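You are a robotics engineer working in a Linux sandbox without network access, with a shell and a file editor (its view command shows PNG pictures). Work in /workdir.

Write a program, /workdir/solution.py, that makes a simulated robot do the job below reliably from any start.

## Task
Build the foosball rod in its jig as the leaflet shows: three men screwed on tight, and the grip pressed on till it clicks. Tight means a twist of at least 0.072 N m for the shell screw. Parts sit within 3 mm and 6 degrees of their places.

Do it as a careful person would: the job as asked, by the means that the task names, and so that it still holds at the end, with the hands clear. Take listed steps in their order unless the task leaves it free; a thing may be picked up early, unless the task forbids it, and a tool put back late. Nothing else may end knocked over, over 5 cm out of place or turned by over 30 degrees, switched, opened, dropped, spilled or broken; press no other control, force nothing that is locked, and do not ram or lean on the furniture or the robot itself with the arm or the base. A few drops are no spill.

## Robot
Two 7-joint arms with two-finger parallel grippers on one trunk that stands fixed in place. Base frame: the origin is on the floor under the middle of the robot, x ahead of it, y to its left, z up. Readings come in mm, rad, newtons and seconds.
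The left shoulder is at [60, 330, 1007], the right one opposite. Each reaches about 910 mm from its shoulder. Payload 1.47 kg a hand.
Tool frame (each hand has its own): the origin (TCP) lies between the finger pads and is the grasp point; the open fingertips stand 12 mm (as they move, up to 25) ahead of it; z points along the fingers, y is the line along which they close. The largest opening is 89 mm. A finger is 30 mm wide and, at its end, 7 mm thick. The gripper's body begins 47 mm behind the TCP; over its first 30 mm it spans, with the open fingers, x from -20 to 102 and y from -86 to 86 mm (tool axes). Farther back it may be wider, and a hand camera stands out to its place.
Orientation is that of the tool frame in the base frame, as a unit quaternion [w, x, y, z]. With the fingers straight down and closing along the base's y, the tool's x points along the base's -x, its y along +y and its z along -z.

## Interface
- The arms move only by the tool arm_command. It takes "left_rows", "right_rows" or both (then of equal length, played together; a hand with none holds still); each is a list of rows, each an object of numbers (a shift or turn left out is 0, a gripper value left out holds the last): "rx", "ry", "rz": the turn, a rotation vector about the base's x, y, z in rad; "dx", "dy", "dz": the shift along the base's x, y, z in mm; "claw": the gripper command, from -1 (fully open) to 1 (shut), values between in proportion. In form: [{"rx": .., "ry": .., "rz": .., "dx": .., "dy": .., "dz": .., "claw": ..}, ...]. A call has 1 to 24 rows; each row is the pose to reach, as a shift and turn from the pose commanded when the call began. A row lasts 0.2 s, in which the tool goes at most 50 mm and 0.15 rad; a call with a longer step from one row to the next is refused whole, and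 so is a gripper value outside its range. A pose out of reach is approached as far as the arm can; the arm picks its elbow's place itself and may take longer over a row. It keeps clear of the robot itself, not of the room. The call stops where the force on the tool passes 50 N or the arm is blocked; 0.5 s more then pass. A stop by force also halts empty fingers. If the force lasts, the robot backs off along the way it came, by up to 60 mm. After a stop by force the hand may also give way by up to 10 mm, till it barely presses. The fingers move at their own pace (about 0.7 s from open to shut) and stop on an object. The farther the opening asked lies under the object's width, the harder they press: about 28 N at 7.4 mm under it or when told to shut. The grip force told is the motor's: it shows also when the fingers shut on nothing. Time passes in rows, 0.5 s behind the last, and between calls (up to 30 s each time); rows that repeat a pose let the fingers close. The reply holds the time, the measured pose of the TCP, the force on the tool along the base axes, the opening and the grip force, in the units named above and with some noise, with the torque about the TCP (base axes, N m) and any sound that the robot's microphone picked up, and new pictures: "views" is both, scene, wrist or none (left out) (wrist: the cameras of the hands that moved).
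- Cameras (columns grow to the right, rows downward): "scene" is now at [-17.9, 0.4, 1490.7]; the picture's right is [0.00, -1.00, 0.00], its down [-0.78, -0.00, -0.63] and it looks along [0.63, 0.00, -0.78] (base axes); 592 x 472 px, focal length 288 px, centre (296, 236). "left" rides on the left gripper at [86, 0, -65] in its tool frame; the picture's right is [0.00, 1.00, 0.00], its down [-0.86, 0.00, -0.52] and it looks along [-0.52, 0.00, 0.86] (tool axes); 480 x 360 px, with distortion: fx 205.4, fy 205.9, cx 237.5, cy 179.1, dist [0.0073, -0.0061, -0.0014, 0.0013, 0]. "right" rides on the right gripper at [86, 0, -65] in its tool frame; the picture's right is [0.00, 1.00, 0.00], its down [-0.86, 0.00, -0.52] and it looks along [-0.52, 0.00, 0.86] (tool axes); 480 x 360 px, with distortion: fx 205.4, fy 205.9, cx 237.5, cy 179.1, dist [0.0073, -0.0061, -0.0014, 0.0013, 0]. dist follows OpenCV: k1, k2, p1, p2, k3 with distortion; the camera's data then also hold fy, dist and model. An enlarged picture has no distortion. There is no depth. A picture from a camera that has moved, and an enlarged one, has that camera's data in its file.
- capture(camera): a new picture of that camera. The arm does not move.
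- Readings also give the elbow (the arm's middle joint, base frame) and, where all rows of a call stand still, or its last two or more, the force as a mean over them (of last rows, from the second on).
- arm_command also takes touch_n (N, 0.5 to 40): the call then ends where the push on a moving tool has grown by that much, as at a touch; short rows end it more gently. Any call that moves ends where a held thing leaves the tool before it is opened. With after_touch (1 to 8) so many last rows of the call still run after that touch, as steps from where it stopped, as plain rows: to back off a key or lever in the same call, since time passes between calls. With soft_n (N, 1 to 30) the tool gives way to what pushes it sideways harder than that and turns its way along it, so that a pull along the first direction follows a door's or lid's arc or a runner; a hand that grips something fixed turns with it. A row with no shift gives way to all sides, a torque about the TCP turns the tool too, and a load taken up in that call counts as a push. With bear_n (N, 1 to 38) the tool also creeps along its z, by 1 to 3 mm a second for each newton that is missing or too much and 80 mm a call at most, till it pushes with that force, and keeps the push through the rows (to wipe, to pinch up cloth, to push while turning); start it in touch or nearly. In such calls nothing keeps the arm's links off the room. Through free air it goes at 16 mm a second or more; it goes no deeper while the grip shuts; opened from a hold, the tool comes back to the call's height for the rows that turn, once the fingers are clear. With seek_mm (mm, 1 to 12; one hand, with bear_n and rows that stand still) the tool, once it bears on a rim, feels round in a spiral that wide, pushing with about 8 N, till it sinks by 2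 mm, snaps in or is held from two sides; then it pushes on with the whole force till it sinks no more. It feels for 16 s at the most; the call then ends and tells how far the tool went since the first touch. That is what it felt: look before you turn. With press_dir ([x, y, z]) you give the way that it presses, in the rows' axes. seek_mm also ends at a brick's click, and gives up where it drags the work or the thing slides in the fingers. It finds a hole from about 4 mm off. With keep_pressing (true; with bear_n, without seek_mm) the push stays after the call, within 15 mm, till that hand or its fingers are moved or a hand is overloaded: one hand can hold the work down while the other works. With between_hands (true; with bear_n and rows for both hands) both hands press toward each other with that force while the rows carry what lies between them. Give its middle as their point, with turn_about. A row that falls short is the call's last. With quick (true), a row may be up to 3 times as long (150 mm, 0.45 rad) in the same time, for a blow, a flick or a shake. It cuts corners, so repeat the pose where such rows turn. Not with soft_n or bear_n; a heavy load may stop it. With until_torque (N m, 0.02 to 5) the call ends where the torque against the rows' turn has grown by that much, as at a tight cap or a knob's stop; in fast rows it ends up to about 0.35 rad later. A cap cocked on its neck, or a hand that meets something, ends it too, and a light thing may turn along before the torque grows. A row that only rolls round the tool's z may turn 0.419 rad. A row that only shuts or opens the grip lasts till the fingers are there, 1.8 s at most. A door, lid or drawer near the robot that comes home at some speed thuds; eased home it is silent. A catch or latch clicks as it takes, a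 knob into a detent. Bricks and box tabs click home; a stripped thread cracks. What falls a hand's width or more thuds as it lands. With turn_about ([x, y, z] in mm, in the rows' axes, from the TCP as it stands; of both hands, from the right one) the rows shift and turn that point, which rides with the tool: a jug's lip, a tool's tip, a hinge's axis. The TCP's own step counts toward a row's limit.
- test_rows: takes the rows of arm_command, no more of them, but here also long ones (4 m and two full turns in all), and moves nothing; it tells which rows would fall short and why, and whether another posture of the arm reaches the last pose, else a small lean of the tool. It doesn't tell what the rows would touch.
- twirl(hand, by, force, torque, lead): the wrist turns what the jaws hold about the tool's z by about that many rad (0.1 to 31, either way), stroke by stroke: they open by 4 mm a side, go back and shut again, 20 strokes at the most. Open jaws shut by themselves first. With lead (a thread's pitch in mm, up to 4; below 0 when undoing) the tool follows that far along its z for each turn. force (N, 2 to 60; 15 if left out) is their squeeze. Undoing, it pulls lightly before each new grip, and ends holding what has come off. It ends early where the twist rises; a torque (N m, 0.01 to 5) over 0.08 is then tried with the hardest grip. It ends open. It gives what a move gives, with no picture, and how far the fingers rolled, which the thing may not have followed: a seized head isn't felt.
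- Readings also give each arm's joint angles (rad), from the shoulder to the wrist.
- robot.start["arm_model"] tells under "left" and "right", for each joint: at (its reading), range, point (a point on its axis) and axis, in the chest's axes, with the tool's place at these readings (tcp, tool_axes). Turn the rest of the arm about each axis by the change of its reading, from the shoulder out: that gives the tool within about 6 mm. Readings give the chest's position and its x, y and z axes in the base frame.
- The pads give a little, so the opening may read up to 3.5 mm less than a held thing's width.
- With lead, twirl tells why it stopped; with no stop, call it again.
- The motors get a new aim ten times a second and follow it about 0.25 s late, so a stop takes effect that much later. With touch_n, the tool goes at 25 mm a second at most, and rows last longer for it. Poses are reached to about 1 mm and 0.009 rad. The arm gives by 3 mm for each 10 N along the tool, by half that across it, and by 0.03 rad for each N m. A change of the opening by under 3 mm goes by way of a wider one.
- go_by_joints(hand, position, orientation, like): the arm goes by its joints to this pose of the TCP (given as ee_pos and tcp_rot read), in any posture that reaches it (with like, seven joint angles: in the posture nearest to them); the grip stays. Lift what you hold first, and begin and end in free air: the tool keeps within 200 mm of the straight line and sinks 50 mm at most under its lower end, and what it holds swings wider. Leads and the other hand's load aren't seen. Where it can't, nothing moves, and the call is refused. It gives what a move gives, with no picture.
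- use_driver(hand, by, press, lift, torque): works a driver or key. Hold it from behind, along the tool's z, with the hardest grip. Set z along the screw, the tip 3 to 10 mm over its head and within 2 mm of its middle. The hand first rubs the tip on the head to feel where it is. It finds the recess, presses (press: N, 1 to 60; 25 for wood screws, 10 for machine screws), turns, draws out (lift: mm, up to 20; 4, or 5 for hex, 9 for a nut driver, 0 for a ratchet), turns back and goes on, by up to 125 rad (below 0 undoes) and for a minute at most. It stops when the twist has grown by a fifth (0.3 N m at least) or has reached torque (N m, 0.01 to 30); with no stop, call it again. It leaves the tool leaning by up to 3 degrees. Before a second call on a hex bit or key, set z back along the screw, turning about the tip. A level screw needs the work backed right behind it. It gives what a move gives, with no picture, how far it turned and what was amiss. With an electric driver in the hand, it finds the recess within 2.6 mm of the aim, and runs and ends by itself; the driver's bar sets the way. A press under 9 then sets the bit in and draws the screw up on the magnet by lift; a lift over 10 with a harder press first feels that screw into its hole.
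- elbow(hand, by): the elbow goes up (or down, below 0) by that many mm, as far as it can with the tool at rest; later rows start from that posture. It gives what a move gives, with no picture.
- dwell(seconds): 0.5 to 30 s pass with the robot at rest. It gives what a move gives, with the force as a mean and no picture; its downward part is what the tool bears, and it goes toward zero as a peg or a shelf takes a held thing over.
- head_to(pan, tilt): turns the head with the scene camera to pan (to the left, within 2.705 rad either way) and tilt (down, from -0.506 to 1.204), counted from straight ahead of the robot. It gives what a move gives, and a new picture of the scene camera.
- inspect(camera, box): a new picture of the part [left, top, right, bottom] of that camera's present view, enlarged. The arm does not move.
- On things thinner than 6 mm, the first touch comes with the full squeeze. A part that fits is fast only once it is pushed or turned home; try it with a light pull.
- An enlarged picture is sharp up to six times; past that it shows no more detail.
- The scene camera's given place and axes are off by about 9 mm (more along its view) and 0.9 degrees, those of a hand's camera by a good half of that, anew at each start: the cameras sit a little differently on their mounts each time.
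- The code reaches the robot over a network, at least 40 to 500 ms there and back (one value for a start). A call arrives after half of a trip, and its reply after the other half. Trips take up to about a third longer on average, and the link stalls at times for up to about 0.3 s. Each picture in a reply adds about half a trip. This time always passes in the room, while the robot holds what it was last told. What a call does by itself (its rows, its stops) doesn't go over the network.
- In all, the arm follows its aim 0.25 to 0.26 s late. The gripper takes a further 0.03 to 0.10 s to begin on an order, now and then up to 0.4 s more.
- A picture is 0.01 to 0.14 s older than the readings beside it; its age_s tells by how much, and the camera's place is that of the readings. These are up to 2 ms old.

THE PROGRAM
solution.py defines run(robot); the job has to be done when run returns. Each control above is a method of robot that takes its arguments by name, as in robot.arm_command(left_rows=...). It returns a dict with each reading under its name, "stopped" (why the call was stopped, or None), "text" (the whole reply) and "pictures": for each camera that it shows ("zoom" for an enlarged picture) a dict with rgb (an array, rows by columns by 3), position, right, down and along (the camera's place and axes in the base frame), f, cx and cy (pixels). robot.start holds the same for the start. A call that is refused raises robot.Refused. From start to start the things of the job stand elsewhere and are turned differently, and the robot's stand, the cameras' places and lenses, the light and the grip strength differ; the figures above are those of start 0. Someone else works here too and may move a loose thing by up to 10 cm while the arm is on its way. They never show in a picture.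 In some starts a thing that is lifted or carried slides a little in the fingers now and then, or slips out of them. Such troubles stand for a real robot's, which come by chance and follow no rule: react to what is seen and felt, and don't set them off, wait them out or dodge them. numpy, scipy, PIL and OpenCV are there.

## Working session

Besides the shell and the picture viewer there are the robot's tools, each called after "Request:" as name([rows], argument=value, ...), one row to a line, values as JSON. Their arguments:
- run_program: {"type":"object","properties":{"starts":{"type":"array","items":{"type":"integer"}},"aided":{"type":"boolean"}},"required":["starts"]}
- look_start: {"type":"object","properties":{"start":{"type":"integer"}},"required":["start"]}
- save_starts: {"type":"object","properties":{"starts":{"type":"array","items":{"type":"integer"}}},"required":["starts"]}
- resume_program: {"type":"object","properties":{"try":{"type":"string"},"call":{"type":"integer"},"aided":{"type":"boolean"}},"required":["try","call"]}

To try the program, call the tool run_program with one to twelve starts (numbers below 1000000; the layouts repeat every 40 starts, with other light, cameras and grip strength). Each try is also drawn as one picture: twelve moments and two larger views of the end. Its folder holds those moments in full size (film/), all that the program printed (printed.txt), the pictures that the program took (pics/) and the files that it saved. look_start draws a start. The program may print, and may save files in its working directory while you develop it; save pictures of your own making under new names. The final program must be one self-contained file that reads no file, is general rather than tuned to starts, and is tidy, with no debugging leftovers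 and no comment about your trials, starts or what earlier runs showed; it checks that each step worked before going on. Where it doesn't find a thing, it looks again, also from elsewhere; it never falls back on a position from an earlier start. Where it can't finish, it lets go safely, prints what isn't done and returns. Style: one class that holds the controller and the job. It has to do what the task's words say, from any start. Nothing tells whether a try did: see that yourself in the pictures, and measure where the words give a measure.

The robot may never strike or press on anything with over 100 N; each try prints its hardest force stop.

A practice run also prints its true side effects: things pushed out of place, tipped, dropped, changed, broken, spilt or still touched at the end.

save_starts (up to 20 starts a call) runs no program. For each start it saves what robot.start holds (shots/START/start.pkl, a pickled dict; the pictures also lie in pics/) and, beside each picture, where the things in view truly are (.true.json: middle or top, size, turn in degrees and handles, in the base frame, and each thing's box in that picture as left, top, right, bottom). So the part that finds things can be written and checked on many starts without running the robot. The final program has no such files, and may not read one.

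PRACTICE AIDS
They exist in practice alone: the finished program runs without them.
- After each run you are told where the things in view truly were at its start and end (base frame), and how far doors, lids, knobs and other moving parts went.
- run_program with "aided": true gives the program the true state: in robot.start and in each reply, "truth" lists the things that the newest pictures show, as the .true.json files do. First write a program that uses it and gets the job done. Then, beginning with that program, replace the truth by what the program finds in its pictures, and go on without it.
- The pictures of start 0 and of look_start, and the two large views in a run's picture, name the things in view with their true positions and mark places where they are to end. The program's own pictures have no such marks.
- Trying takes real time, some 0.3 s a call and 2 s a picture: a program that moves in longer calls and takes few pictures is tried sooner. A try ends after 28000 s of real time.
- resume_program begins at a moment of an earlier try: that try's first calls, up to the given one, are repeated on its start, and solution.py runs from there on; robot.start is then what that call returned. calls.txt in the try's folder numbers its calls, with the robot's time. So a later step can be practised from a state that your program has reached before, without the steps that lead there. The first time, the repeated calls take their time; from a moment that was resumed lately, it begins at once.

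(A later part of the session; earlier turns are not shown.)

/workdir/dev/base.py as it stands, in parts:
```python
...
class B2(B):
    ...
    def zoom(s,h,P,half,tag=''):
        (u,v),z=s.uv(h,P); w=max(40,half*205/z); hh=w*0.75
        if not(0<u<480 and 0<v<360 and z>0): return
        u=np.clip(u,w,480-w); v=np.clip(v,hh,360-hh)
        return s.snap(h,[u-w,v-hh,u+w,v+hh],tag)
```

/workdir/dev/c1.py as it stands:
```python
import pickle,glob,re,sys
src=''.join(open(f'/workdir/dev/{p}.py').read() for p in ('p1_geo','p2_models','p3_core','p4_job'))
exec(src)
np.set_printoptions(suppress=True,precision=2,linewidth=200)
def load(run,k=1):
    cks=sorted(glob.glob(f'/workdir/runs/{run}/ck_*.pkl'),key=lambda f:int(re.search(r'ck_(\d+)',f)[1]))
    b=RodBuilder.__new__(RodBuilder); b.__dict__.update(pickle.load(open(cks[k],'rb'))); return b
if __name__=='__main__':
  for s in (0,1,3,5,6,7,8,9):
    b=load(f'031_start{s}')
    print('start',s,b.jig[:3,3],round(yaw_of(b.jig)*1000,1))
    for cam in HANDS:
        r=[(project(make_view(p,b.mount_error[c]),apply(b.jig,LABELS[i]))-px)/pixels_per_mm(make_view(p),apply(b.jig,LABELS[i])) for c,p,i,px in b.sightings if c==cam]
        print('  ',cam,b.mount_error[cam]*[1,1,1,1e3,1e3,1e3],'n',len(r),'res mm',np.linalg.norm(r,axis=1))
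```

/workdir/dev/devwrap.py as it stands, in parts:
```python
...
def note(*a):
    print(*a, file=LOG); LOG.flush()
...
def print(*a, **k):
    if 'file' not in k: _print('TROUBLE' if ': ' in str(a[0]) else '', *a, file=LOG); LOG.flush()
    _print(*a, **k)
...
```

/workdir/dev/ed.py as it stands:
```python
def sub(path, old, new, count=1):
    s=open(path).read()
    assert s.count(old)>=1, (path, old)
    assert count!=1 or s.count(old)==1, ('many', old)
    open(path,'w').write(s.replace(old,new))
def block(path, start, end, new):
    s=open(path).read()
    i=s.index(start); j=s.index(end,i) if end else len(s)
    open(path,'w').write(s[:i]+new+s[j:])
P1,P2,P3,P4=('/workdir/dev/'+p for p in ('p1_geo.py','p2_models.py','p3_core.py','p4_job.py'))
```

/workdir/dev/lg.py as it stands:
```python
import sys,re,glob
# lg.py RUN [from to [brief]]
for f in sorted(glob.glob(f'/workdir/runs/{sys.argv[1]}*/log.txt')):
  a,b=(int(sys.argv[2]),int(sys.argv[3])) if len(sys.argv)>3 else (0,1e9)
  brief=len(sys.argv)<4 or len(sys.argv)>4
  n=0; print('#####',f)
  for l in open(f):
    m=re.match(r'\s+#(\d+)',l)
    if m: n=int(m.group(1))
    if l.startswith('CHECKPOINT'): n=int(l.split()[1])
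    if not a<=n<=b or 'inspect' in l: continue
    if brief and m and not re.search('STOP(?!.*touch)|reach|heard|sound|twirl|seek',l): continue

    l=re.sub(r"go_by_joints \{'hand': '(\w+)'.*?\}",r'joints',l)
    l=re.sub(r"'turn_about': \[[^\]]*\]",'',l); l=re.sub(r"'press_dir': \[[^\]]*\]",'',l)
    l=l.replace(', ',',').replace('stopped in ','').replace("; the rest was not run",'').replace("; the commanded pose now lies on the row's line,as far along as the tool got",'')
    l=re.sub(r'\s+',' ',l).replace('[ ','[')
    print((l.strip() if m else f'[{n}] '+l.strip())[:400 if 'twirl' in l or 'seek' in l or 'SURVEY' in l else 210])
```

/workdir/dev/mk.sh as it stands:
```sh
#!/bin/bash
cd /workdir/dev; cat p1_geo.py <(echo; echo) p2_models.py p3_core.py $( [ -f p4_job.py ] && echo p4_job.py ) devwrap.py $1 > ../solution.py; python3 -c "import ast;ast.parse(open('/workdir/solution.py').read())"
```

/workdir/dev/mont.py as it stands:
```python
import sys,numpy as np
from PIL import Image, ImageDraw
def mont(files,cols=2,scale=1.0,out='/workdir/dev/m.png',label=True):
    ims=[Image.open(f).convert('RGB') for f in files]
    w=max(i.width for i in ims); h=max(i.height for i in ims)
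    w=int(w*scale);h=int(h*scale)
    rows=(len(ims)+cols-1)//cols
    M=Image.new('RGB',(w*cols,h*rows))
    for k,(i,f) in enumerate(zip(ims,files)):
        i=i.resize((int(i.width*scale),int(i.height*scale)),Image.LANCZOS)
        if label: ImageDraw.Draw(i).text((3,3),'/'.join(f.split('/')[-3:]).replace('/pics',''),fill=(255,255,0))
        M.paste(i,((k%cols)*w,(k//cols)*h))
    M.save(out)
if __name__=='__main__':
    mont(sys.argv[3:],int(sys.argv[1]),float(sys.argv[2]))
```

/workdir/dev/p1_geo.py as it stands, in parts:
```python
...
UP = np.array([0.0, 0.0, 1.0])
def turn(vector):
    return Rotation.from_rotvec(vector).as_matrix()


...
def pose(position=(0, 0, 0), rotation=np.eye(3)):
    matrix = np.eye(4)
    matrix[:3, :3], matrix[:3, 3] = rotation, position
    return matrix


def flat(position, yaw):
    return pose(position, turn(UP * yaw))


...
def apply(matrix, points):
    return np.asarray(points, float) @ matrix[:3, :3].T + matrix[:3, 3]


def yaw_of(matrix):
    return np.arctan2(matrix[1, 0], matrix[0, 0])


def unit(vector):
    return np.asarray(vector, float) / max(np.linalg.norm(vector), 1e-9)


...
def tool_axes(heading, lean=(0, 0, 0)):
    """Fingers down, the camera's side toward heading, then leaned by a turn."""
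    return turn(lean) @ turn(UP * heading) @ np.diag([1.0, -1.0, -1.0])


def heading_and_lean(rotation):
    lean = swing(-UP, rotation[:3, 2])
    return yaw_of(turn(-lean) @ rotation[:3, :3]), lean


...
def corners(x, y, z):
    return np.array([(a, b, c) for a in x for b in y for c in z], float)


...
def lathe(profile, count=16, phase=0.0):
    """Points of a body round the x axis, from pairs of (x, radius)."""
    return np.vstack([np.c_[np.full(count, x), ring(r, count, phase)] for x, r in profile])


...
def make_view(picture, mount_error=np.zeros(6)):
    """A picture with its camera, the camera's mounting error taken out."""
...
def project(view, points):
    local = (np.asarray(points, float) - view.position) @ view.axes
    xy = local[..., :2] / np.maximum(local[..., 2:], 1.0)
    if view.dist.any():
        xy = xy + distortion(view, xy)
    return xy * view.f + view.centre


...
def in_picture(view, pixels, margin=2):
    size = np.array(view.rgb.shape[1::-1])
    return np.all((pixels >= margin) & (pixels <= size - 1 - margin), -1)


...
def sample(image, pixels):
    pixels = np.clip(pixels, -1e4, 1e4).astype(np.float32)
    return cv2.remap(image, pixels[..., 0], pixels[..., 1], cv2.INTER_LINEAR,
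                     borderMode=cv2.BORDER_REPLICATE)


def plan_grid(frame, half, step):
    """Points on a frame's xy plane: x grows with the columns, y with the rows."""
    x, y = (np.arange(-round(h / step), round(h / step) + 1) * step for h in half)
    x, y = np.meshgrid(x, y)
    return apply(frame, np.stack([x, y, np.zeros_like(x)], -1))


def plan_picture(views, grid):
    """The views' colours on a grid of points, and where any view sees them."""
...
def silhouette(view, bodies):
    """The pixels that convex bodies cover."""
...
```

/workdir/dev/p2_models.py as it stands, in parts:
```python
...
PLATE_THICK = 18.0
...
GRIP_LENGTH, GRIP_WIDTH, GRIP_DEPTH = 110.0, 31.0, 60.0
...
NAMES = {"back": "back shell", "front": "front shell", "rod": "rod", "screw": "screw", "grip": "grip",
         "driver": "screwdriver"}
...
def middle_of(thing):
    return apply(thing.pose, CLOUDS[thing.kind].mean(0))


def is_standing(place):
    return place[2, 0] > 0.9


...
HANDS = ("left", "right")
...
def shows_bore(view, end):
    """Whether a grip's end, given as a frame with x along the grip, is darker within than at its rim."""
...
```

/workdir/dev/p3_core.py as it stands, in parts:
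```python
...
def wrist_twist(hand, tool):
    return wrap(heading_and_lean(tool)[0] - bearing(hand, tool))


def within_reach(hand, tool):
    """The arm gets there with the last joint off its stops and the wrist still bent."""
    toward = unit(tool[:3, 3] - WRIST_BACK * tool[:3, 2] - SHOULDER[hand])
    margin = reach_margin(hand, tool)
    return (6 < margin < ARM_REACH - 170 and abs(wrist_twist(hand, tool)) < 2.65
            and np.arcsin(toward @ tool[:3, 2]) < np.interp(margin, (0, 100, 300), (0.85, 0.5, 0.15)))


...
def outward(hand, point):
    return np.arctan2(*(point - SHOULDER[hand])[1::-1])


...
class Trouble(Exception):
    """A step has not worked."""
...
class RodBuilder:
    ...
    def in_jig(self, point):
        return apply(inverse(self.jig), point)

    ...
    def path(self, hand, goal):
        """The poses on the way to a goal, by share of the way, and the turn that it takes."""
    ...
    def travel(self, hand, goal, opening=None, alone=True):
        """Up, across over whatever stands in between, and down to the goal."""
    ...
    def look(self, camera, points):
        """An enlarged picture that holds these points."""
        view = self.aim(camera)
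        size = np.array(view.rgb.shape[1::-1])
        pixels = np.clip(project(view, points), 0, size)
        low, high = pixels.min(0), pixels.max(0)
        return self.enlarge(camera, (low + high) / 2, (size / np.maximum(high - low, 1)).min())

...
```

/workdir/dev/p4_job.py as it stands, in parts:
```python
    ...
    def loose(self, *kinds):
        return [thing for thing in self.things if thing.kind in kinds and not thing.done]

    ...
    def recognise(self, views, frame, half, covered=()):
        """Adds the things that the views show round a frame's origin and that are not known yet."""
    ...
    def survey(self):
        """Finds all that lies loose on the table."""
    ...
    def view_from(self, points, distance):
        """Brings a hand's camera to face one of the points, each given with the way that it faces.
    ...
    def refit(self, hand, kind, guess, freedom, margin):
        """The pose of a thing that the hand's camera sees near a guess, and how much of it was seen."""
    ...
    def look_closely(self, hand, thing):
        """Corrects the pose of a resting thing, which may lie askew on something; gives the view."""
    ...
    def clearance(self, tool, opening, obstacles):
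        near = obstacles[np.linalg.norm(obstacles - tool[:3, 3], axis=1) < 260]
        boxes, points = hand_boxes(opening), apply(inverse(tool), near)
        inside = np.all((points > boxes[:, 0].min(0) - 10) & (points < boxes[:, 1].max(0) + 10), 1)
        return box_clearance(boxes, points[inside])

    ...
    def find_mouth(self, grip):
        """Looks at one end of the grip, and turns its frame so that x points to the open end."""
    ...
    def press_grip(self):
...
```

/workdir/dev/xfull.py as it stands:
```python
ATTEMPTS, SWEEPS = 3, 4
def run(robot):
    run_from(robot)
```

Request:
run_program(starts=[1,6,8,9], aided=true)

```text
start 1: the program ran to its end; ended at 432 s after 293 calls; force stops 0; side effects: none; picture: runs/034_start1/film.png
truly, at the start (base frame, mm): foosball man back shell middle [586.0, 170.0, 749.0], turned -87.0 degrees; foosball man front shell middle [650.0, -542.0, 746.0], turned -155.0 degrees; foosball man back shell middle [577.0, 257.0, 749.0], turned -89.0 degrees; foosball man front shell middle [554.0, -488.0, 746.0], turned -166.0 degrees; foosball man back shell middle [599.0, 389.0, 749.0], turned -100.0 degrees; foosball man front shell middle [712.0, -643.0, 746.0], turned -88.0 degrees; spare foosball rod middle [814.0, -130.0, 760.0], turned 180.0 degrees; shell screw middle [523.0, 46.0, 753.0], turned 38.0 degrees; shell screw middle [491.0, -288.0, 753.0], turned 4.0 degrees; shell screw middle [763.0, 228.0, 753.0], turned 118.0 degrees; rod grip middle [745.0, -459.0, 756.0], turned -6.0 degrees; cross screwdriver middle [550.0, -284.0, 755.0], turned 83.0 degrees
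truly, at the end (base frame, mm): foosball man back shell middle [676.0, -130.0, 767.0], turned -90.0 degrees; foosball man front shell middle [676.0, -130.0, 777.0], turned -90.0 degrees; foosball man back shell middle [577.0, 257.0, 749.0], turned -89.0 degrees; foosball man front shell middle [554.0, -488.0, 746.0], turned -166.0 degrees; foosball man back shell middle [599.0, 389.0, 749.0], turned -100.0 degrees; foosball man front shell middle [712.0, -643.0, 746.0], turned -88.0 degrees; spare foosball rod middle [814.0, -130.0, 760.0], turned 180.0 degrees; shell screw middle [523.0, 46.0, 753.0], turned 38.0 degrees; shell screw middle [490.0, -287.0, 753.0], turned -5.0 degrees; shell screw middle [763.0, 228.0, 753.0], turned 118.0 degrees; rod grip middle [745.0, -459.0, 756.0], turned -6.0 degrees
insert: no loose screw is to be seen
insert: no loose screw is to be seen
insert: no loose screw is to be seen
Not done: insert

start 6: the program ran to its end; ended at 354 s after 252 calls; force stops 0; side effects: none; picture: runs/034_start6/film.png
truly, at the start (base frame, mm): foosball man back shell middle [536.0, 265.0, 749.0], turned -78.0 degrees; foosball man front shell middle [581.0, -327.0, 746.0], turned -100.0 degrees; foosball man back shell middle [517.0, 341.0, 749.0], turned -79.0 degrees; foosball man front shell middle [521.0, -427.0, 746.0], turned -77.0 degrees; foosball man back shell middle [540.0, 484.0, 749.0], turned -67.0 degrees; foosball man front shell middle [621.0, -566.0, 746.0], turned 148.0 degrees; spare foosball rod middle [764.0, -30.0, 760.0], turned 180.0 degrees; shell screw middle [721.0, -27.0, 753.0], turned -52.0 degrees; shell screw middle [500.0, 207.0, 753.0], turned 56.0 degrees; shell screw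 middle [485.0, 15.0, 753.0], turned 60.0 degrees; rod grip middle [673.0, -430.0, 756.0], turned -42.0 degrees; cross screwdriver middle [512.0, -173.0, 755.0], turned 88.0 degrees
truly, at the end (base frame, mm): foosball man back shell middle [536.0, 265.0, 749.0], turned -78.0 degrees; foosball man front shell middle [626.0, -30.0, 777.0], turned -90.0 degrees; foosball man back shell middle [517.0, 341.0, 749.0], turned -79.0 degrees; foosball man front shell middle [521.0, -427.0, 746.0], turned -77.0 degrees; foosball man back shell middle [626.0, -30.0, 767.0], turned -90.0 degrees; foosball man front shell middle [621.0, -566.0, 746.0], turned 148.0 degrees; spare foosball rod middle [764.0, -30.0, 760.0], turned 180.0 degrees; shell screw middle [721.0, -27.0, 753.0], turned -52.0 degrees; shell screw middle [500.0, 208.0, 753.0], turned 68.0 degrees; shell screw middle [485.0, 15.0, 753.0], turned 60.0 degrees; rod grip middle [673.0, -430.0, 756.0], turned -42.0 degrees
insert: the screw cannot be gripped where it lies
insert: the screw is not where it was
insert: the screw cannot be gripped where it lies
Not done: insert

start 8: the program ran to its end; ended at 419 s after 239 calls; force stops 0; side effects: none; picture: runs/034_start8/film.png
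truly, at the start (base frame, mm): foosball man back shell middle [558.0, 194.0, 749.0], turned -57.0 degrees; foosball man front shell middle [505.0, -579.0, 746.0], turned -18.0 degrees; foosball man back shell middle [530.0, 282.0, 749.0], turned -92.0 degrees; foosball man front shell middle [536.0, -371.0, 746.0], turned -98.0 degrees; foosball man back shell middle [542.0, 405.0, 749.0], turned -74.0 degrees; foosball man front shell middle [612.0, -479.0, 746.0], turned 33.0 degrees; spare foosball rod middle [764.0, -80.0, 760.0], turned -180.0 degrees; shell screw middle [464.0, 31.0, 753.0], turned 2.0 degrees; shell screw middle [525.0, 79.0, 753.0], turned 13.0 degrees; shell screw middle [479.0, 242.0, 753.0], turned -56.0 degrees; rod grip middle [708.0, -412.0, 756.0], turned -21.0 degrees; cross screwdriver middle [490.0, -221.0, 755.0], turned 86.0 degrees
truly, at the end (base frame, mm): foosball man back shell middle [558.0, 194.0, 749.0], turned -57.0 degrees; foosball man front shell middle [505.0, -579.0, 746.0], turned -18.0 degrees; foosball man back shell middle [626.0, -80.0, 767.0], turned -90.0 degrees; foosball man front shell middle [627.0, -79.0, 777.0], turned -90.0 degrees; foosball man back shell middle [542.0, 405.0, 749.0], turned -74.0 degrees; foosball man front shell middle [612.0, -479.0, 746.0], turned 33.0 degrees; spare foosball rod middle [764.0, -80.0, 760.0], turned -180.0 degrees; shell screw middle [464.0, 31.0, 753.0], turned 2.0 degrees; shell screw middle [525.0, 79.0, 753.0], turned 13.0 degrees; shell screw middle [479.0, 242.0, 753.0], turned -61.0 degrees; rod grip middle [708.0, -412.0, 756.0], turned -21.0 degrees
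insert: the screw cannot be gripped where it lies
insert: the screw cannot be gripped where it lies
insert: the screw cannot be gripped where it lies
Not done: insert

start 9: the program ran to its end; ended at 364 s after 231 calls; force stops 0; side effects: none; picture: runs/034_start9/film.png
truly, at the start (base frame, mm): foosball man back shell middle [492.0, 207.0, 749.0], turned -112.0 degrees; foosball man front shell middle [471.0, -372.0, 747.0], turned -111.0 degrees; foosball man back shell middle [468.0, 299.0, 749.0], turned -78.0 degrees; foosball man front shell middle [468.0, -481.0, 746.0], turned -107.0 degrees; foosball man back shell middle [538.0, 420.0, 749.0], turned 105.0 degrees; foosball man front shell middle [549.0, -643.0, 746.0], turned -127.0 degrees; spare foosball rod middle [714.0, -80.0, 760.0], turned 180.0 degrees; shell screw middle [412.0, 102.0, 753.0], turned -39.0 degrees; shell screw middle [754.0, 141.0, 753.0], turned 104.0 degrees; shell screw middle [480.0, -14.0, 753.0], turned 36.0 degrees; rod grip middle [603.0, -493.0, 756.0], turned -21.0 degrees; cross screwdriver middle [434.0, -132.0, 755.0], turned 92.0 degrees
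truly, at the end (base frame, mm): foosball man back shell middle [492.0, 207.0, 749.0], turned -112.0 degrees; foosball man front shell middle [471.0, -372.0, 747.0], turned -111.0 degrees; foosball man back shell middle [576.0, -80.0, 767.0], turned -90.0 degrees; foosball man front shell middle [576.0, -79.0, 777.0], turned -90.0 degrees; foosball man back shell middle [538.0, 420.0, 749.0], turned 105.0 degrees; foosball man front shell middle [549.0, -643.0, 746.0], turned -127.0 degrees; spare foosball rod middle [714.0, -80.0, 760.0], turned 180.0 degrees; shell screw middle [413.0, 102.0, 753.0], turned -46.0 degrees; shell screw middle [754.0, 141.0, 753.0], turned 104.0 degrees; shell screw middle [480.0, -14.0, 753.0], turned 36.0 degrees; rod grip middle [603.0, -493.0, 756.0], turned -21.0 degrees
insert: the screw cannot be gripped where it lies
insert: the screw cannot be gripped where it lies
insert: the screw cannot be gripped where it lies
Not done: insert
```

```bash
cd /workdir; python3 dev/lg.py 034 | grep -E "#####|MOUTH|TUCK|SLID|HEIGHT|PICK|TROUBLE|POSES|FIT grip|reach" | cut -c1-200
```

```text
##### /workdir/runs/034_start1/log.txt
[57] FIT grip 0.93 moved [-0.72 0.38 0.13] [0 2 -6] in jig [51.5 -327.1 -2.3]
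[57] MOUTH toward [-0.25 0.97 0. ]
[57] PICK back right 1.5 at [-102. 301. -10.] to [0. 0. 12.]
[78] TUCKED [0.34 0.11 -0.56]
[81] PICK front right 0.2 at [-40. -416. -13.] to [0. 0. 12.]
[99] SLID short 1.4 [0.12 0.25 13.8 ]
[105] HEIGHT 0.86
[105] PICK driver right 1.7 at [-151. -191. -2.] to [-140. -90. -5.]
[123] PICK driver left 1.3 at [-140. -52. -2.] to [-140. -90. -5.]
[140] PICK driver right 0.4 at [-140. -52. -2.] to [-143. -155. -5.]
[160] PICK screw right 0.0 at [-203. -158. -1.] to [-19. -0. 17.]
[179] POSES [(np.True_,array([-171., 175., -18.]),np.float64(-2.87)),(np.True_,array([71.,359.,-18.]),np.float64(-1.52)),(np.True_,array([-204.,-157., -18.]),np.float64(-1.72))]
[213] TROUBLE insert: no loose screw is to be seen
[252] TROUBLE insert: no loose screw is to be seen
[291] TROUBLE insert: no loose screw is to be seen
[292] TROUBLE Not done: insert
##### /workdir/runs/034_start6/log.txt
[58] FIT grip 0.82 moved [2.45 -0.48 0.52] [0 1 2] in jig [30.8 -398.4 -2. ]
[58] MOUTH toward [-0.37 -0.93 0. ]
[58] PICK back left 0.1 at [-99. 515. -10.] to [-0. 0. 12.]
[79] TUCKED [0.36 0.57 -0.23]
[82] PICK front right 0.1 at [-57. -298. -13.] to [-0. 0. 12.]
[103] SLID short 1.27 [0.75 -0.15 13.67]
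[109] HEIGHT 0.33
[109] PICK driver right 2.1 at [-135. -181. -2.] to [-170. -120. -5.]
[127] PICK driver left 1.3 at [-170. -82. -2.] to [-170. -120. -5.]
[145] PICK driver right 0.4 at [-170. -82. -2.] to [-131. -145. -5.]
[162] PICK screw left 0.0 at [-142. 237. -1.] to [-19. 0. 17.]
[181] POSES [(np.True_,array([-158., 45., -18.]),np.float64(-1.18)),(np.True_,array([-142., 238., -18.]),np.float64(1.17)),(np.True_,array([78., 2.,-18.]),np.float64(1.62))]
[195] TROUBLE insert: the screw cannot be gripped where it lies
[229] PICK screw left 3.4 at [8. 628. -14.] to [-80. 570. 3.]
[232] TROUBLE insert: the screw is not where it was
[251] TROUBLE insert: the screw cannot be gripped where it lies
[252] TROUBLE Not done: insert
##### /workdir/runs/034_start8/log.txt
[58] FIT grip 0.99 moved [1.66 -0.68 0.46] [0 0 3] in jig [65.7 -330.5 -2. ]
[58] MOUTH toward [-0.01 -1. -0. ]
[58] PICK back left 0.5 at [-108. 361. -10.] to [0. 0. 12.]
[82] TUCKED [0.13 0.49 -0.3 ]
[85] PICK front right 0.1 at [-102. -292. -13.] to [0. 0. 12.]
[109] SLID short 1.48 [0.65 0.44 13.88]
[115] HEIGHT 0.52
[115] PICK driver right 1.8 at [-158. -178. -2.] to [-140. -150. -5.]
[132] PICK driver left 1.3 at [-140. -112. -2.] to [-140. -150. -5.]
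[149] PICK driver right 0.4 at [-140. -112. -2.] to [-153. -143. -5.]
[168] PICK screw left 0.5 at [-164. 321. -1.] to [-19. 0. 17.]
[188] POSES [(np.True_,array([-118., 159., -18.]),np.float64(3.11)),(np.True_,array([-178., 110., -18.]),np.float64(2.84)),(np.True_,array([-164., 322., -18.]),np.float64(-2.16))]
[202] TROUBLE insert: the screw cannot be gripped where it lies
[220] TROUBLE insert: the screw cannot be gripped where it lies
[238] TROUBLE insert: the screw cannot be gripped where it lies
[239] TROUBLE Not done: insert
##### /workdir/runs/034_start9/log.txt
[58] FIT grip 0.85 moved [1.04 0.59 0.29] [0 1 -5] in jig [9.4 -413.2 -2.2]
[58] MOUTH toward [0.01 1. -0. ]
[58] PICK back left 0.1 at [-120. 380. -10.] to [0. 0. 12.]
[80] TUCKED [0.28 0.46 -0.1 ]
[83] PICK front right 0.1 at [-121. -403. -13.] to [0. 0. 12.]
[110] SLID short 1.82 [-0.06 -0.35 14.22]
[116] HEIGHT 0.69
[116] PICK driver left 0.9 at [-159. -90. -2.] to [-170. -60. -5.]
[134] PICK driver left 0.8 at [-170. -98. -2.] to [-170. -60. -5.]
[147] PICK driver left 0.2 at [-170. -98. -2.] to [-159. -54. -5.]
[160] PICK screw left 0.6 at [-181. 182. -1.] to [-19. 0. 17.]
[180] POSES [(np.True_,array([-181., 182., -18.]),np.float64(2.94)),(np.True_,array([-113., 66., -18.]),np.float64(2.28)),(np.True_,array([163.,221.,-18.]),np.float64(2.22))]
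[194] TROUBLE insert: the screw cannot be gripped where it lies
[212] TROUBLE insert: the screw cannot be gripped where it lies
[230] TROUBLE insert: the screw cannot be gripped where it lies
[231] TROUBLE Not done: insert
```

```bash
cd /workdir; python3 dev/mont.py 4 0.8 runs/034_start{1,6,8,9}/fit_005[78].jpg; python3 - <<'E'
import sys; sys.path.insert(0,'dev')
from c1 import *
for s in (6,8,9):
    print(open(f'/workdir/runs/034_start{s}/log.txt').read().split('== insert')[1].count('SURVEY'))
E
ls runs/034_start8/pics | tail -12; python3 dev/lg.py 034_start8 188 203 | cut -c1-200
```

```text
5
5
5
263_zoom.json
263_zoom.png
264_zoom.json
264_zoom.png
265_zoom.json
265_zoom.png
269_zoom.json
269_zoom.png
273_zoom.json
273_zoom.png
277_zoom.json
277_zoom.png
##### /workdir/runs/034_start8/log.txt
[188] SURVEY [('driver',-158,-178,0.77),('back',-81,276,1.0),('back',-97,486,1.0),('grip',65,-332,1.0),('front',-33,-396,0.97),('front',-136,-496,0.94),('screw',-118,159,0.78),('screw',-178,111,0.74),
[188] POSES [(np.True_,array([-118., 159., -18.]),np.float64(3.11)),(np.True_,array([-178., 110., -18.]),np.float64(2.84)),(np.True_,array([-164., 322., -18.]),np.float64(-2.16))]
[188] CHECKPOINT 188 == insert (real 228 s)
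[191] SURVEY [('driver',-158,-178,0.78),('grip',65,-332,1.0),('back',-97,486,0.99),('back',-81,276,0.99),('front',-33,-396,0.97),('front',-136,-496,0.94)] 7529
#192 t333 joints lx0 [759.2,73.7,934.1] F[0.1,-0.8,0.9] T[0.01,0.0,0.03] w29.9 g0.1
#193 t335 lx2 [759.0,74.7,933.4] F[-0.1,-1.2,-0.3] T[0.05,0.02,0.02] w44.8 g0.1
#195 t338 joints lx0 [299.8,559.4,1060.4] F[-0.6,0.6,0.1] T[-0.04,-0.02,0.01] w44.8 g0.0
#196 t342 joints rx0 [758.1,-239.0,933.7] F[-0.9,-0.1,0.4] T[0.0,0.0,0.0] w41.7 g0.1
#197 t344 rx2 [758.0,-236.3,933.6] F[-0.7,-0.4,-0.1] T[-0.01,-0.03,-0.03] w44.4 g0.1
#199 t347 joints rx0 [299.7,-559.5,1060.1] F[0.0,-0.7,0.3] T[-0.02,0.0,-0.01] w44.4 g0.1
#200 t350 joints lx0 [760.6,372.0,933.4] F[-0.6,0.1,0.0] T[0.0,0.03,-0.01] w44.8 g0.1
#201 t353 lx2 [759.3,369.7,933.1] F[-0.4,0.2,-0.4] T[-0.02,-0.01,0.01] w44.8 g0.0
[202] TROUBLE insert: the screw cannot be gripped where it lies
#203 t356 joints lx0 [299.6,560.2,1060.0] F[-0.1,-0.8,0.5] T[-0.02,-0.02,-0.02] w44.8 g0.1
```

View /workdir/dev/m.png

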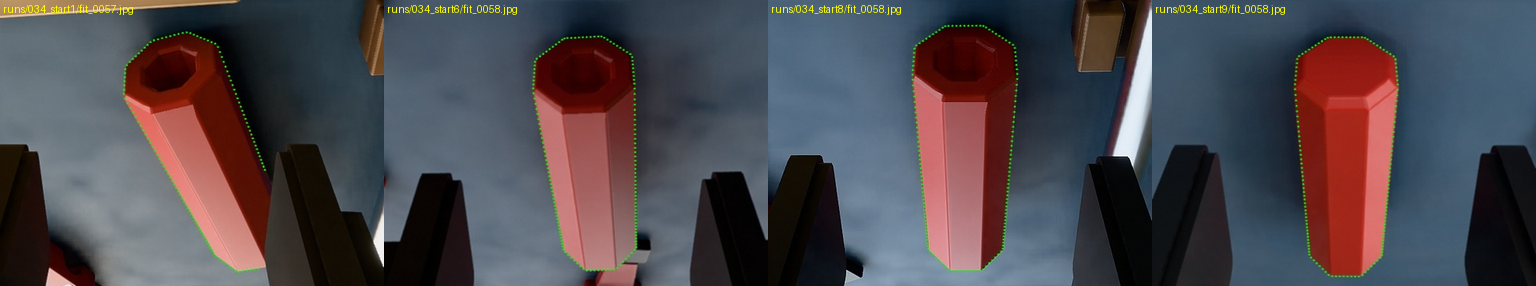

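```bash
cd /workdir; cat > dev/o2.py <<'E'
from c1 import *
for s in (1,6,8,9):
    f=sorted(glob.glob(f'/workdir/runs/034_start{s}/fit_*.pkl'))[0]
    view,kind,guess,place,jig=pickle.load(open(f,'rb'))
    for yaw in (0,np.pi):
        end=place@flat((0,0,0),yaw)@pose((55,0,0))
        c=unit(view.position-end[:3,3])@end[:3,0]
        if c>0:
            sh=lambda radii: np.median(np.log(sample(view.rgb, project(view, apply(end, lathe([(0, r) for r in radii])))[None]).sum(-1) + 30.0))
            print(s,round(c,2),'normal',jig[:3,:3].T@end[:3,0],round(sh((10.8,12))-sh((1.5,3,4.5)),2),shows_bore(view,end))
E
cd dev; python3 o2.py; cd ..; python3 - <<'E'
import glob,json
for s,n in ((6,195),(8,202),(9,194)):
    print(sorted(glob.glob(f'/workdir/runs/034_start{s}/pics/*zoom.png'))[-3:])
E
python3 dev/mont.py 3 1 $(ls runs/034_start6/pics/*zoom.png | tail -1) $(ls runs/034_start8/pics/*zoom.png | tail -1) $(ls runs/034_start9/pics/*zoom.png | tail -1)
```

```text
1 0.67 normal [-0.25  0.97  0.  ] 0.45 True
6 0.73 normal [ 0.37  0.93 -0.  ] 0.13 False
8 0.71 normal [0.01 1.   0.  ] 0.12 False
9 0.7 normal [-0.01 -1.    0.  ] -0.0 False
['/workdir/runs/034_start6/pics/280_zoom.png', '/workdir/runs/034_start6/pics/284_zoom.png', '/workdir/runs/034_start6/pics/289_zoom.png']
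['/workdir/runs/034_start8/pics/269_zoom.png', '/workdir/runs/034_start8/pics/273_zoom.png', '/workdir/runs/034_start8/pics/277_zoom.png']
['/workdir/runs/034_start9/pics/259_zoom.png', '/workdir/runs/034_start9/pics/263_zoom.png', '/workdir/runs/034_start9/pics/268_zoom.png']
```

View /workdir/dev/m.png

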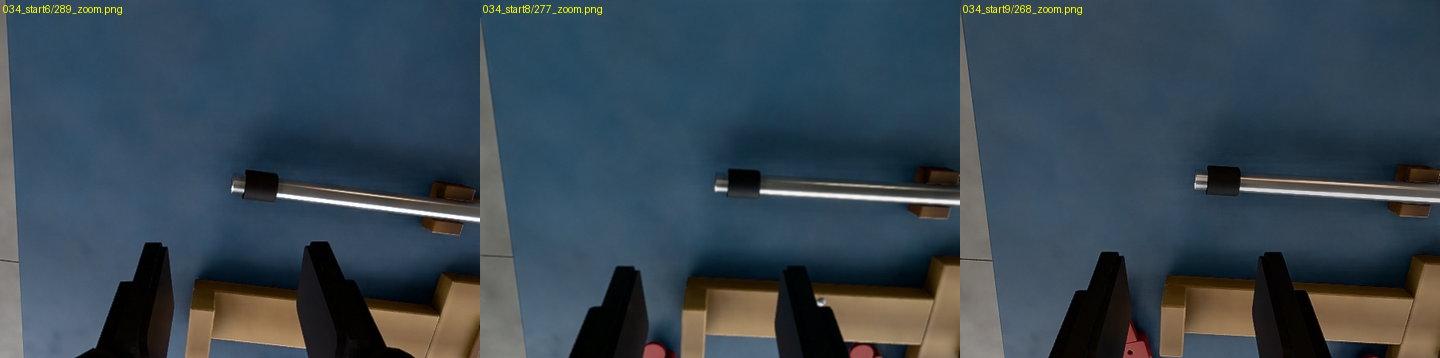

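```bash
cd /workdir/dev; cat > o2.py <<'E'
from c1 import *
tiles=[];rows=[]
for f in sorted(glob.glob('/workdir/runs/0[23]*/fit_*.pkl')):
    try: view,kind,guess,place,jig=pickle.load(open(f,'rb'))
    except Exception: continue
    if kind!='grip': continue
    for yaw in (0,np.pi):
        end=place@flat((0,0,0),yaw)@pose((55,0,0))
        c=unit(view.position-end[:3,3])@end[:3,0]
        P=lambda radii: project(view, apply(end, lathe([(0, r) for r in radii],24)))[None]
        if c>0.3 and in_picture(view,P([13])).all() and not sample(silhouette(view,view.hidden),P([0,13])).any():
            red=cv2.GaussianBlur(np.log(view.rgb[...,0]+10.0).astype(np.float32),(0,0),1.5)
            rim,inner=sample(red,P((10.8,12))),sample(red,P((2,4,6)))
            a=np.median(rim)-np.median(inner); b=np.median(rim)-np.percentile(inner,20); d=np.percentile(inner,90)-np.percentile(inner,10)
            g=plan_grid(end@pose((0,0,0),turn((0,np.pi/2,0))),(17,17),0.33)
            t=np.ascontiguousarray(np.clip(plan_picture([view],g)[0]*1.6,0,255).astype(np.uint8)); 
            cv2.putText(t,f'{a:.2f} {b:.2f}',(0,10),0,0.4,(255,255,0)); cv2.putText(t,f'{d:.2f} c{c:.2f}',(0,100),0,0.4,(255,255,0)); tiles.append((b,t))
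tiles=[t for _,t in sorted(tiles,key=lambda x:x[0])]
while len(tiles)%12: tiles.append(tiles[0]*0)
cv2.imwrite('m.png',np.vstack([np.hstack(tiles[i:i+12]) for i in range(0,len(tiles),12)])[...,::-1])
import json
from PIL import Image
for s,n in ((6,289),(8,277),(9,268)):
    b=load(f'034_start{s}',-1)
    p=json.load(open(f'/workdir/runs/034_start{s}/pics/{n}_zoom.json')); 
    if s==6: print(p.keys())
    p['rgb']=np.array(Image.open(f'/workdir/runs/034_start{s}/pics/{n}_zoom.png').convert('RGB'))
    v=make_view(p,b.mount_error['left']); k=len(b.things)
    b.recognise([v],b.jig@pose((100,450,-18)),(130,190))
    print(s,[(t.kind,b.in_jig(middle_of(t)).round(),round(t.share,2),is_standing(t.pose)) for t in b.things[k:]])
E
python3 o2.py
```

```text
dict_keys(['position', 'right', 'down', 'along', 'f', 'cx', 'cy', 'age_s'])
6 [('screw', array([210., 628., -14.]), np.float64(0.71), np.False_)]
8 [('screw', array([203., 629., -14.]), np.float64(0.72), np.False_)]
9 [('screw', array([205., 628., -14.]), np.float64(0.71), np.False_)]
```

View /workdir/dev/m.png

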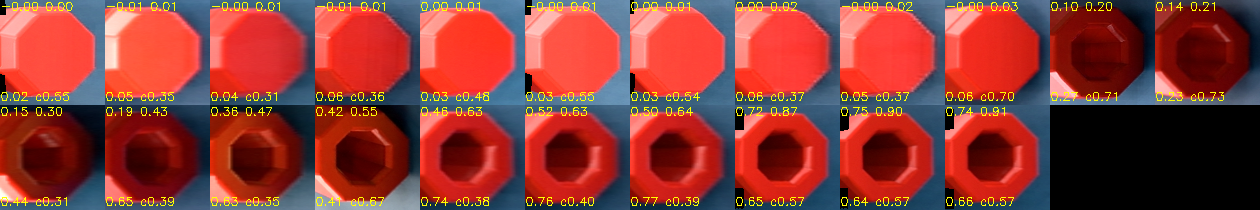

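```bash
cd /workdir/dev; python3 - <<'E'
from ed import *
block(P2,'def shows_bore','def bodies_of','''def bore_contrast(view, end):
    """How much darker a grip's end is within than at its rim: near 0 on the closed end, 0.2 or more on the bore."""
    red = cv2.GaussianBlur(np.log(view.rgb[..., 0] + 10.0), (0, 0), 1.5)
    rim, core = (sample(red, project(view, apply(end, lathe([(0, radius) for radius in radii], 24)))[None])
                 for radii in ((10.8, 12), (2, 4, 6)))
    return np.median(rim) - np.percentile(core, 20)


''')
block(P4,'    def view_from(','    def refit(','''    def view_from(self, point, facing, distance):
        """Brings a hand's camera in front of a point of a surface; gives that hand, or None."""
        obstacles, options = self.obstacles(), []
        for hand, twist, pitch in product(HANDS, np.linspace(-2.4, 2.4, 13), np.linspace(-0.25, 1.25, 7)):
            rotation = tool_axes(outward(hand, point) + twist) @ turn((0, pitch, 0))
            tool = pose(point - rotation @ apply(self.mounts[hand], (0, 0, distance)), rotation)
            frontal = -facing @ rotation @ self.mounts[hand][:3, 2]
            if frontal > 0.35 and within_reach(hand, tool):
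                options.append((0.1 * abs(twist) + 0.8 * abs(pitch) - frontal, hand, tool))
        for _, hand, tool in sorted(options, key=lambda option: option[0]):
            if self.clearance(tool, 45, obstacles) > 9:
                self.travel(hand, tool, 45)
                return hand
        return None

    def find(self, kind):
        """The loose things of a kind. Where none is known, the head looks again, then the hands do."""
        if not self.loose(kind):
            self.survey()
        for x, y in product((100, -85), (140, -140, 435, -435)):
            frame, half = self.jig @ pose((x, y, -PLATE_THICK)), np.array([115, 175])
            hand = not self.loose(kind) and self.view_from(frame[:3, 3], UP, 290)
            if hand:
                self.recognise([self.look(hand, apply(frame, corners(*np.c_[-half, half], [0])))], frame, half)
        if not self.loose(kind):
            raise Trouble(f"no loose {NAMES[kind]} is to be seen")
        return self.loose(kind)

''')
block(P4,'    def find_mouth(','    def press_grip(','''    def find_mouth(self, grip):
        """Looks at the grip's ends, and turns its frame so that x points to the open one."""
        contrasts = [0.1, 0.1]
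        for index in (0, 1):
            end = flat((0, 0, 0), index * np.pi) @ pose((GRIP_LENGTH / 2, 0, 0))
            hand = self.view_from((grip.pose @ end)[:3, 3], (grip.pose @ end)[:3, 0], 190)
            if hand:
                view = self.look_closely(hand, grip)
                contrasts[index] = bore_contrast(view, grip.pose @ end)
        if contrasts[0] == contrasts[1]:
            raise Trouble("the grip's open end is not to be seen")
        grip.pose = grip.pose @ flat((0, 0, 0), np.argmax(contrasts) * np.pi)

''')
open('devwrap.py','a').write('''_bc = bore_contrast
def bore_contrast(view, end):
    c = _bc(view, end); note('BORE', round(c, 2), end[:3,0], round(unit(view.position-end[:3,3])@end[:3,0], 2)); return c
''')
E
cat > o3.py <<'E'
from c1 import *
for s in (0,1,3,5,6,7,8,9):
    b=load(f'031_start{s}'); g=b.loose('grip')[0]
    b.travel=lambda hand,tool,o: print('   ',hand,tool[:3,3].round(),np.round(heading_and_lean(tool)[1],2),round(wrist_twist(hand,tool),1))
    print(s,b.in_jig(g.pose[:3,3]).round(),round(yaw_of(g.pose),2))
    for i in (0,1):
        end=g.pose@flat((0,0,0),i*np.pi)@pose((55,0,0))
        if not b.view_from(end[:3,3],end[:3,0],190): print('    none')
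E
python3 o3.py; sed -i "s/^ATTEMPTS, SWEEPS = 3, 4/ATTEMPTS, SWEEPS = 3, 4/" xfull.py; ./mk.sh xfull.py
```

```text
0 [ -44. -352.   -2.] 1.48
    right [ 655. -414.  853.] [ 0. -0.  0.] 1.6
    right [ 646. -549.  853.] [ 0. -0.  0.] -1.2
1 [  51. -328.   -2.] -1.31
    right [ 736. -538.  847.] [ 0.19 -0.16  0.  ] -1.9
    right [ 730. -392.  853.] [ 0. -0.  0.] 1.6
3 [ 192. -363.   -2.] -1.81
    right [ 723. -358.  854.] [ 0. -0.  0.] -1.6
    right [ 752. -227.  854.] [ 0. -0.  0.] 1.2
5 [   9. -359.   -2.] 1.27
    right [ 620. -275.  853.] [ 0. -0.  0.] 1.2
    right [ 585. -403.  853.] [ 0. -0.  0.] -1.6
6 [  30. -401.   -2.] -1.95
    right [ 650. -493.  854.] [ 0. -0.  0.] -1.6
    right [ 698. -368.  854.] [ 0. -0.  0.] 1.2
7 [  65. -385.   -2.] -1.65
    right [ 751. -430.  854.] [ 0. -0.  0.] -1.6
    right [ 756. -301.  854.] [ 0. -0.  0.] 2.0
8 [  65. -332.   -2.] 1.55
    right [ 712. -347.  853.] [ 0. -0.  0.] 1.2
    right [ 709. -479.  854.] [ 0. -0.  0.] -1.2
9 [  10. -414.   -2.] 1.56
    right [ 607. -428.  853.] [ 0. -0.  0.] 1.6
    right [ 607. -561.  853.] [ 0. -0.  0.] -0.8
```

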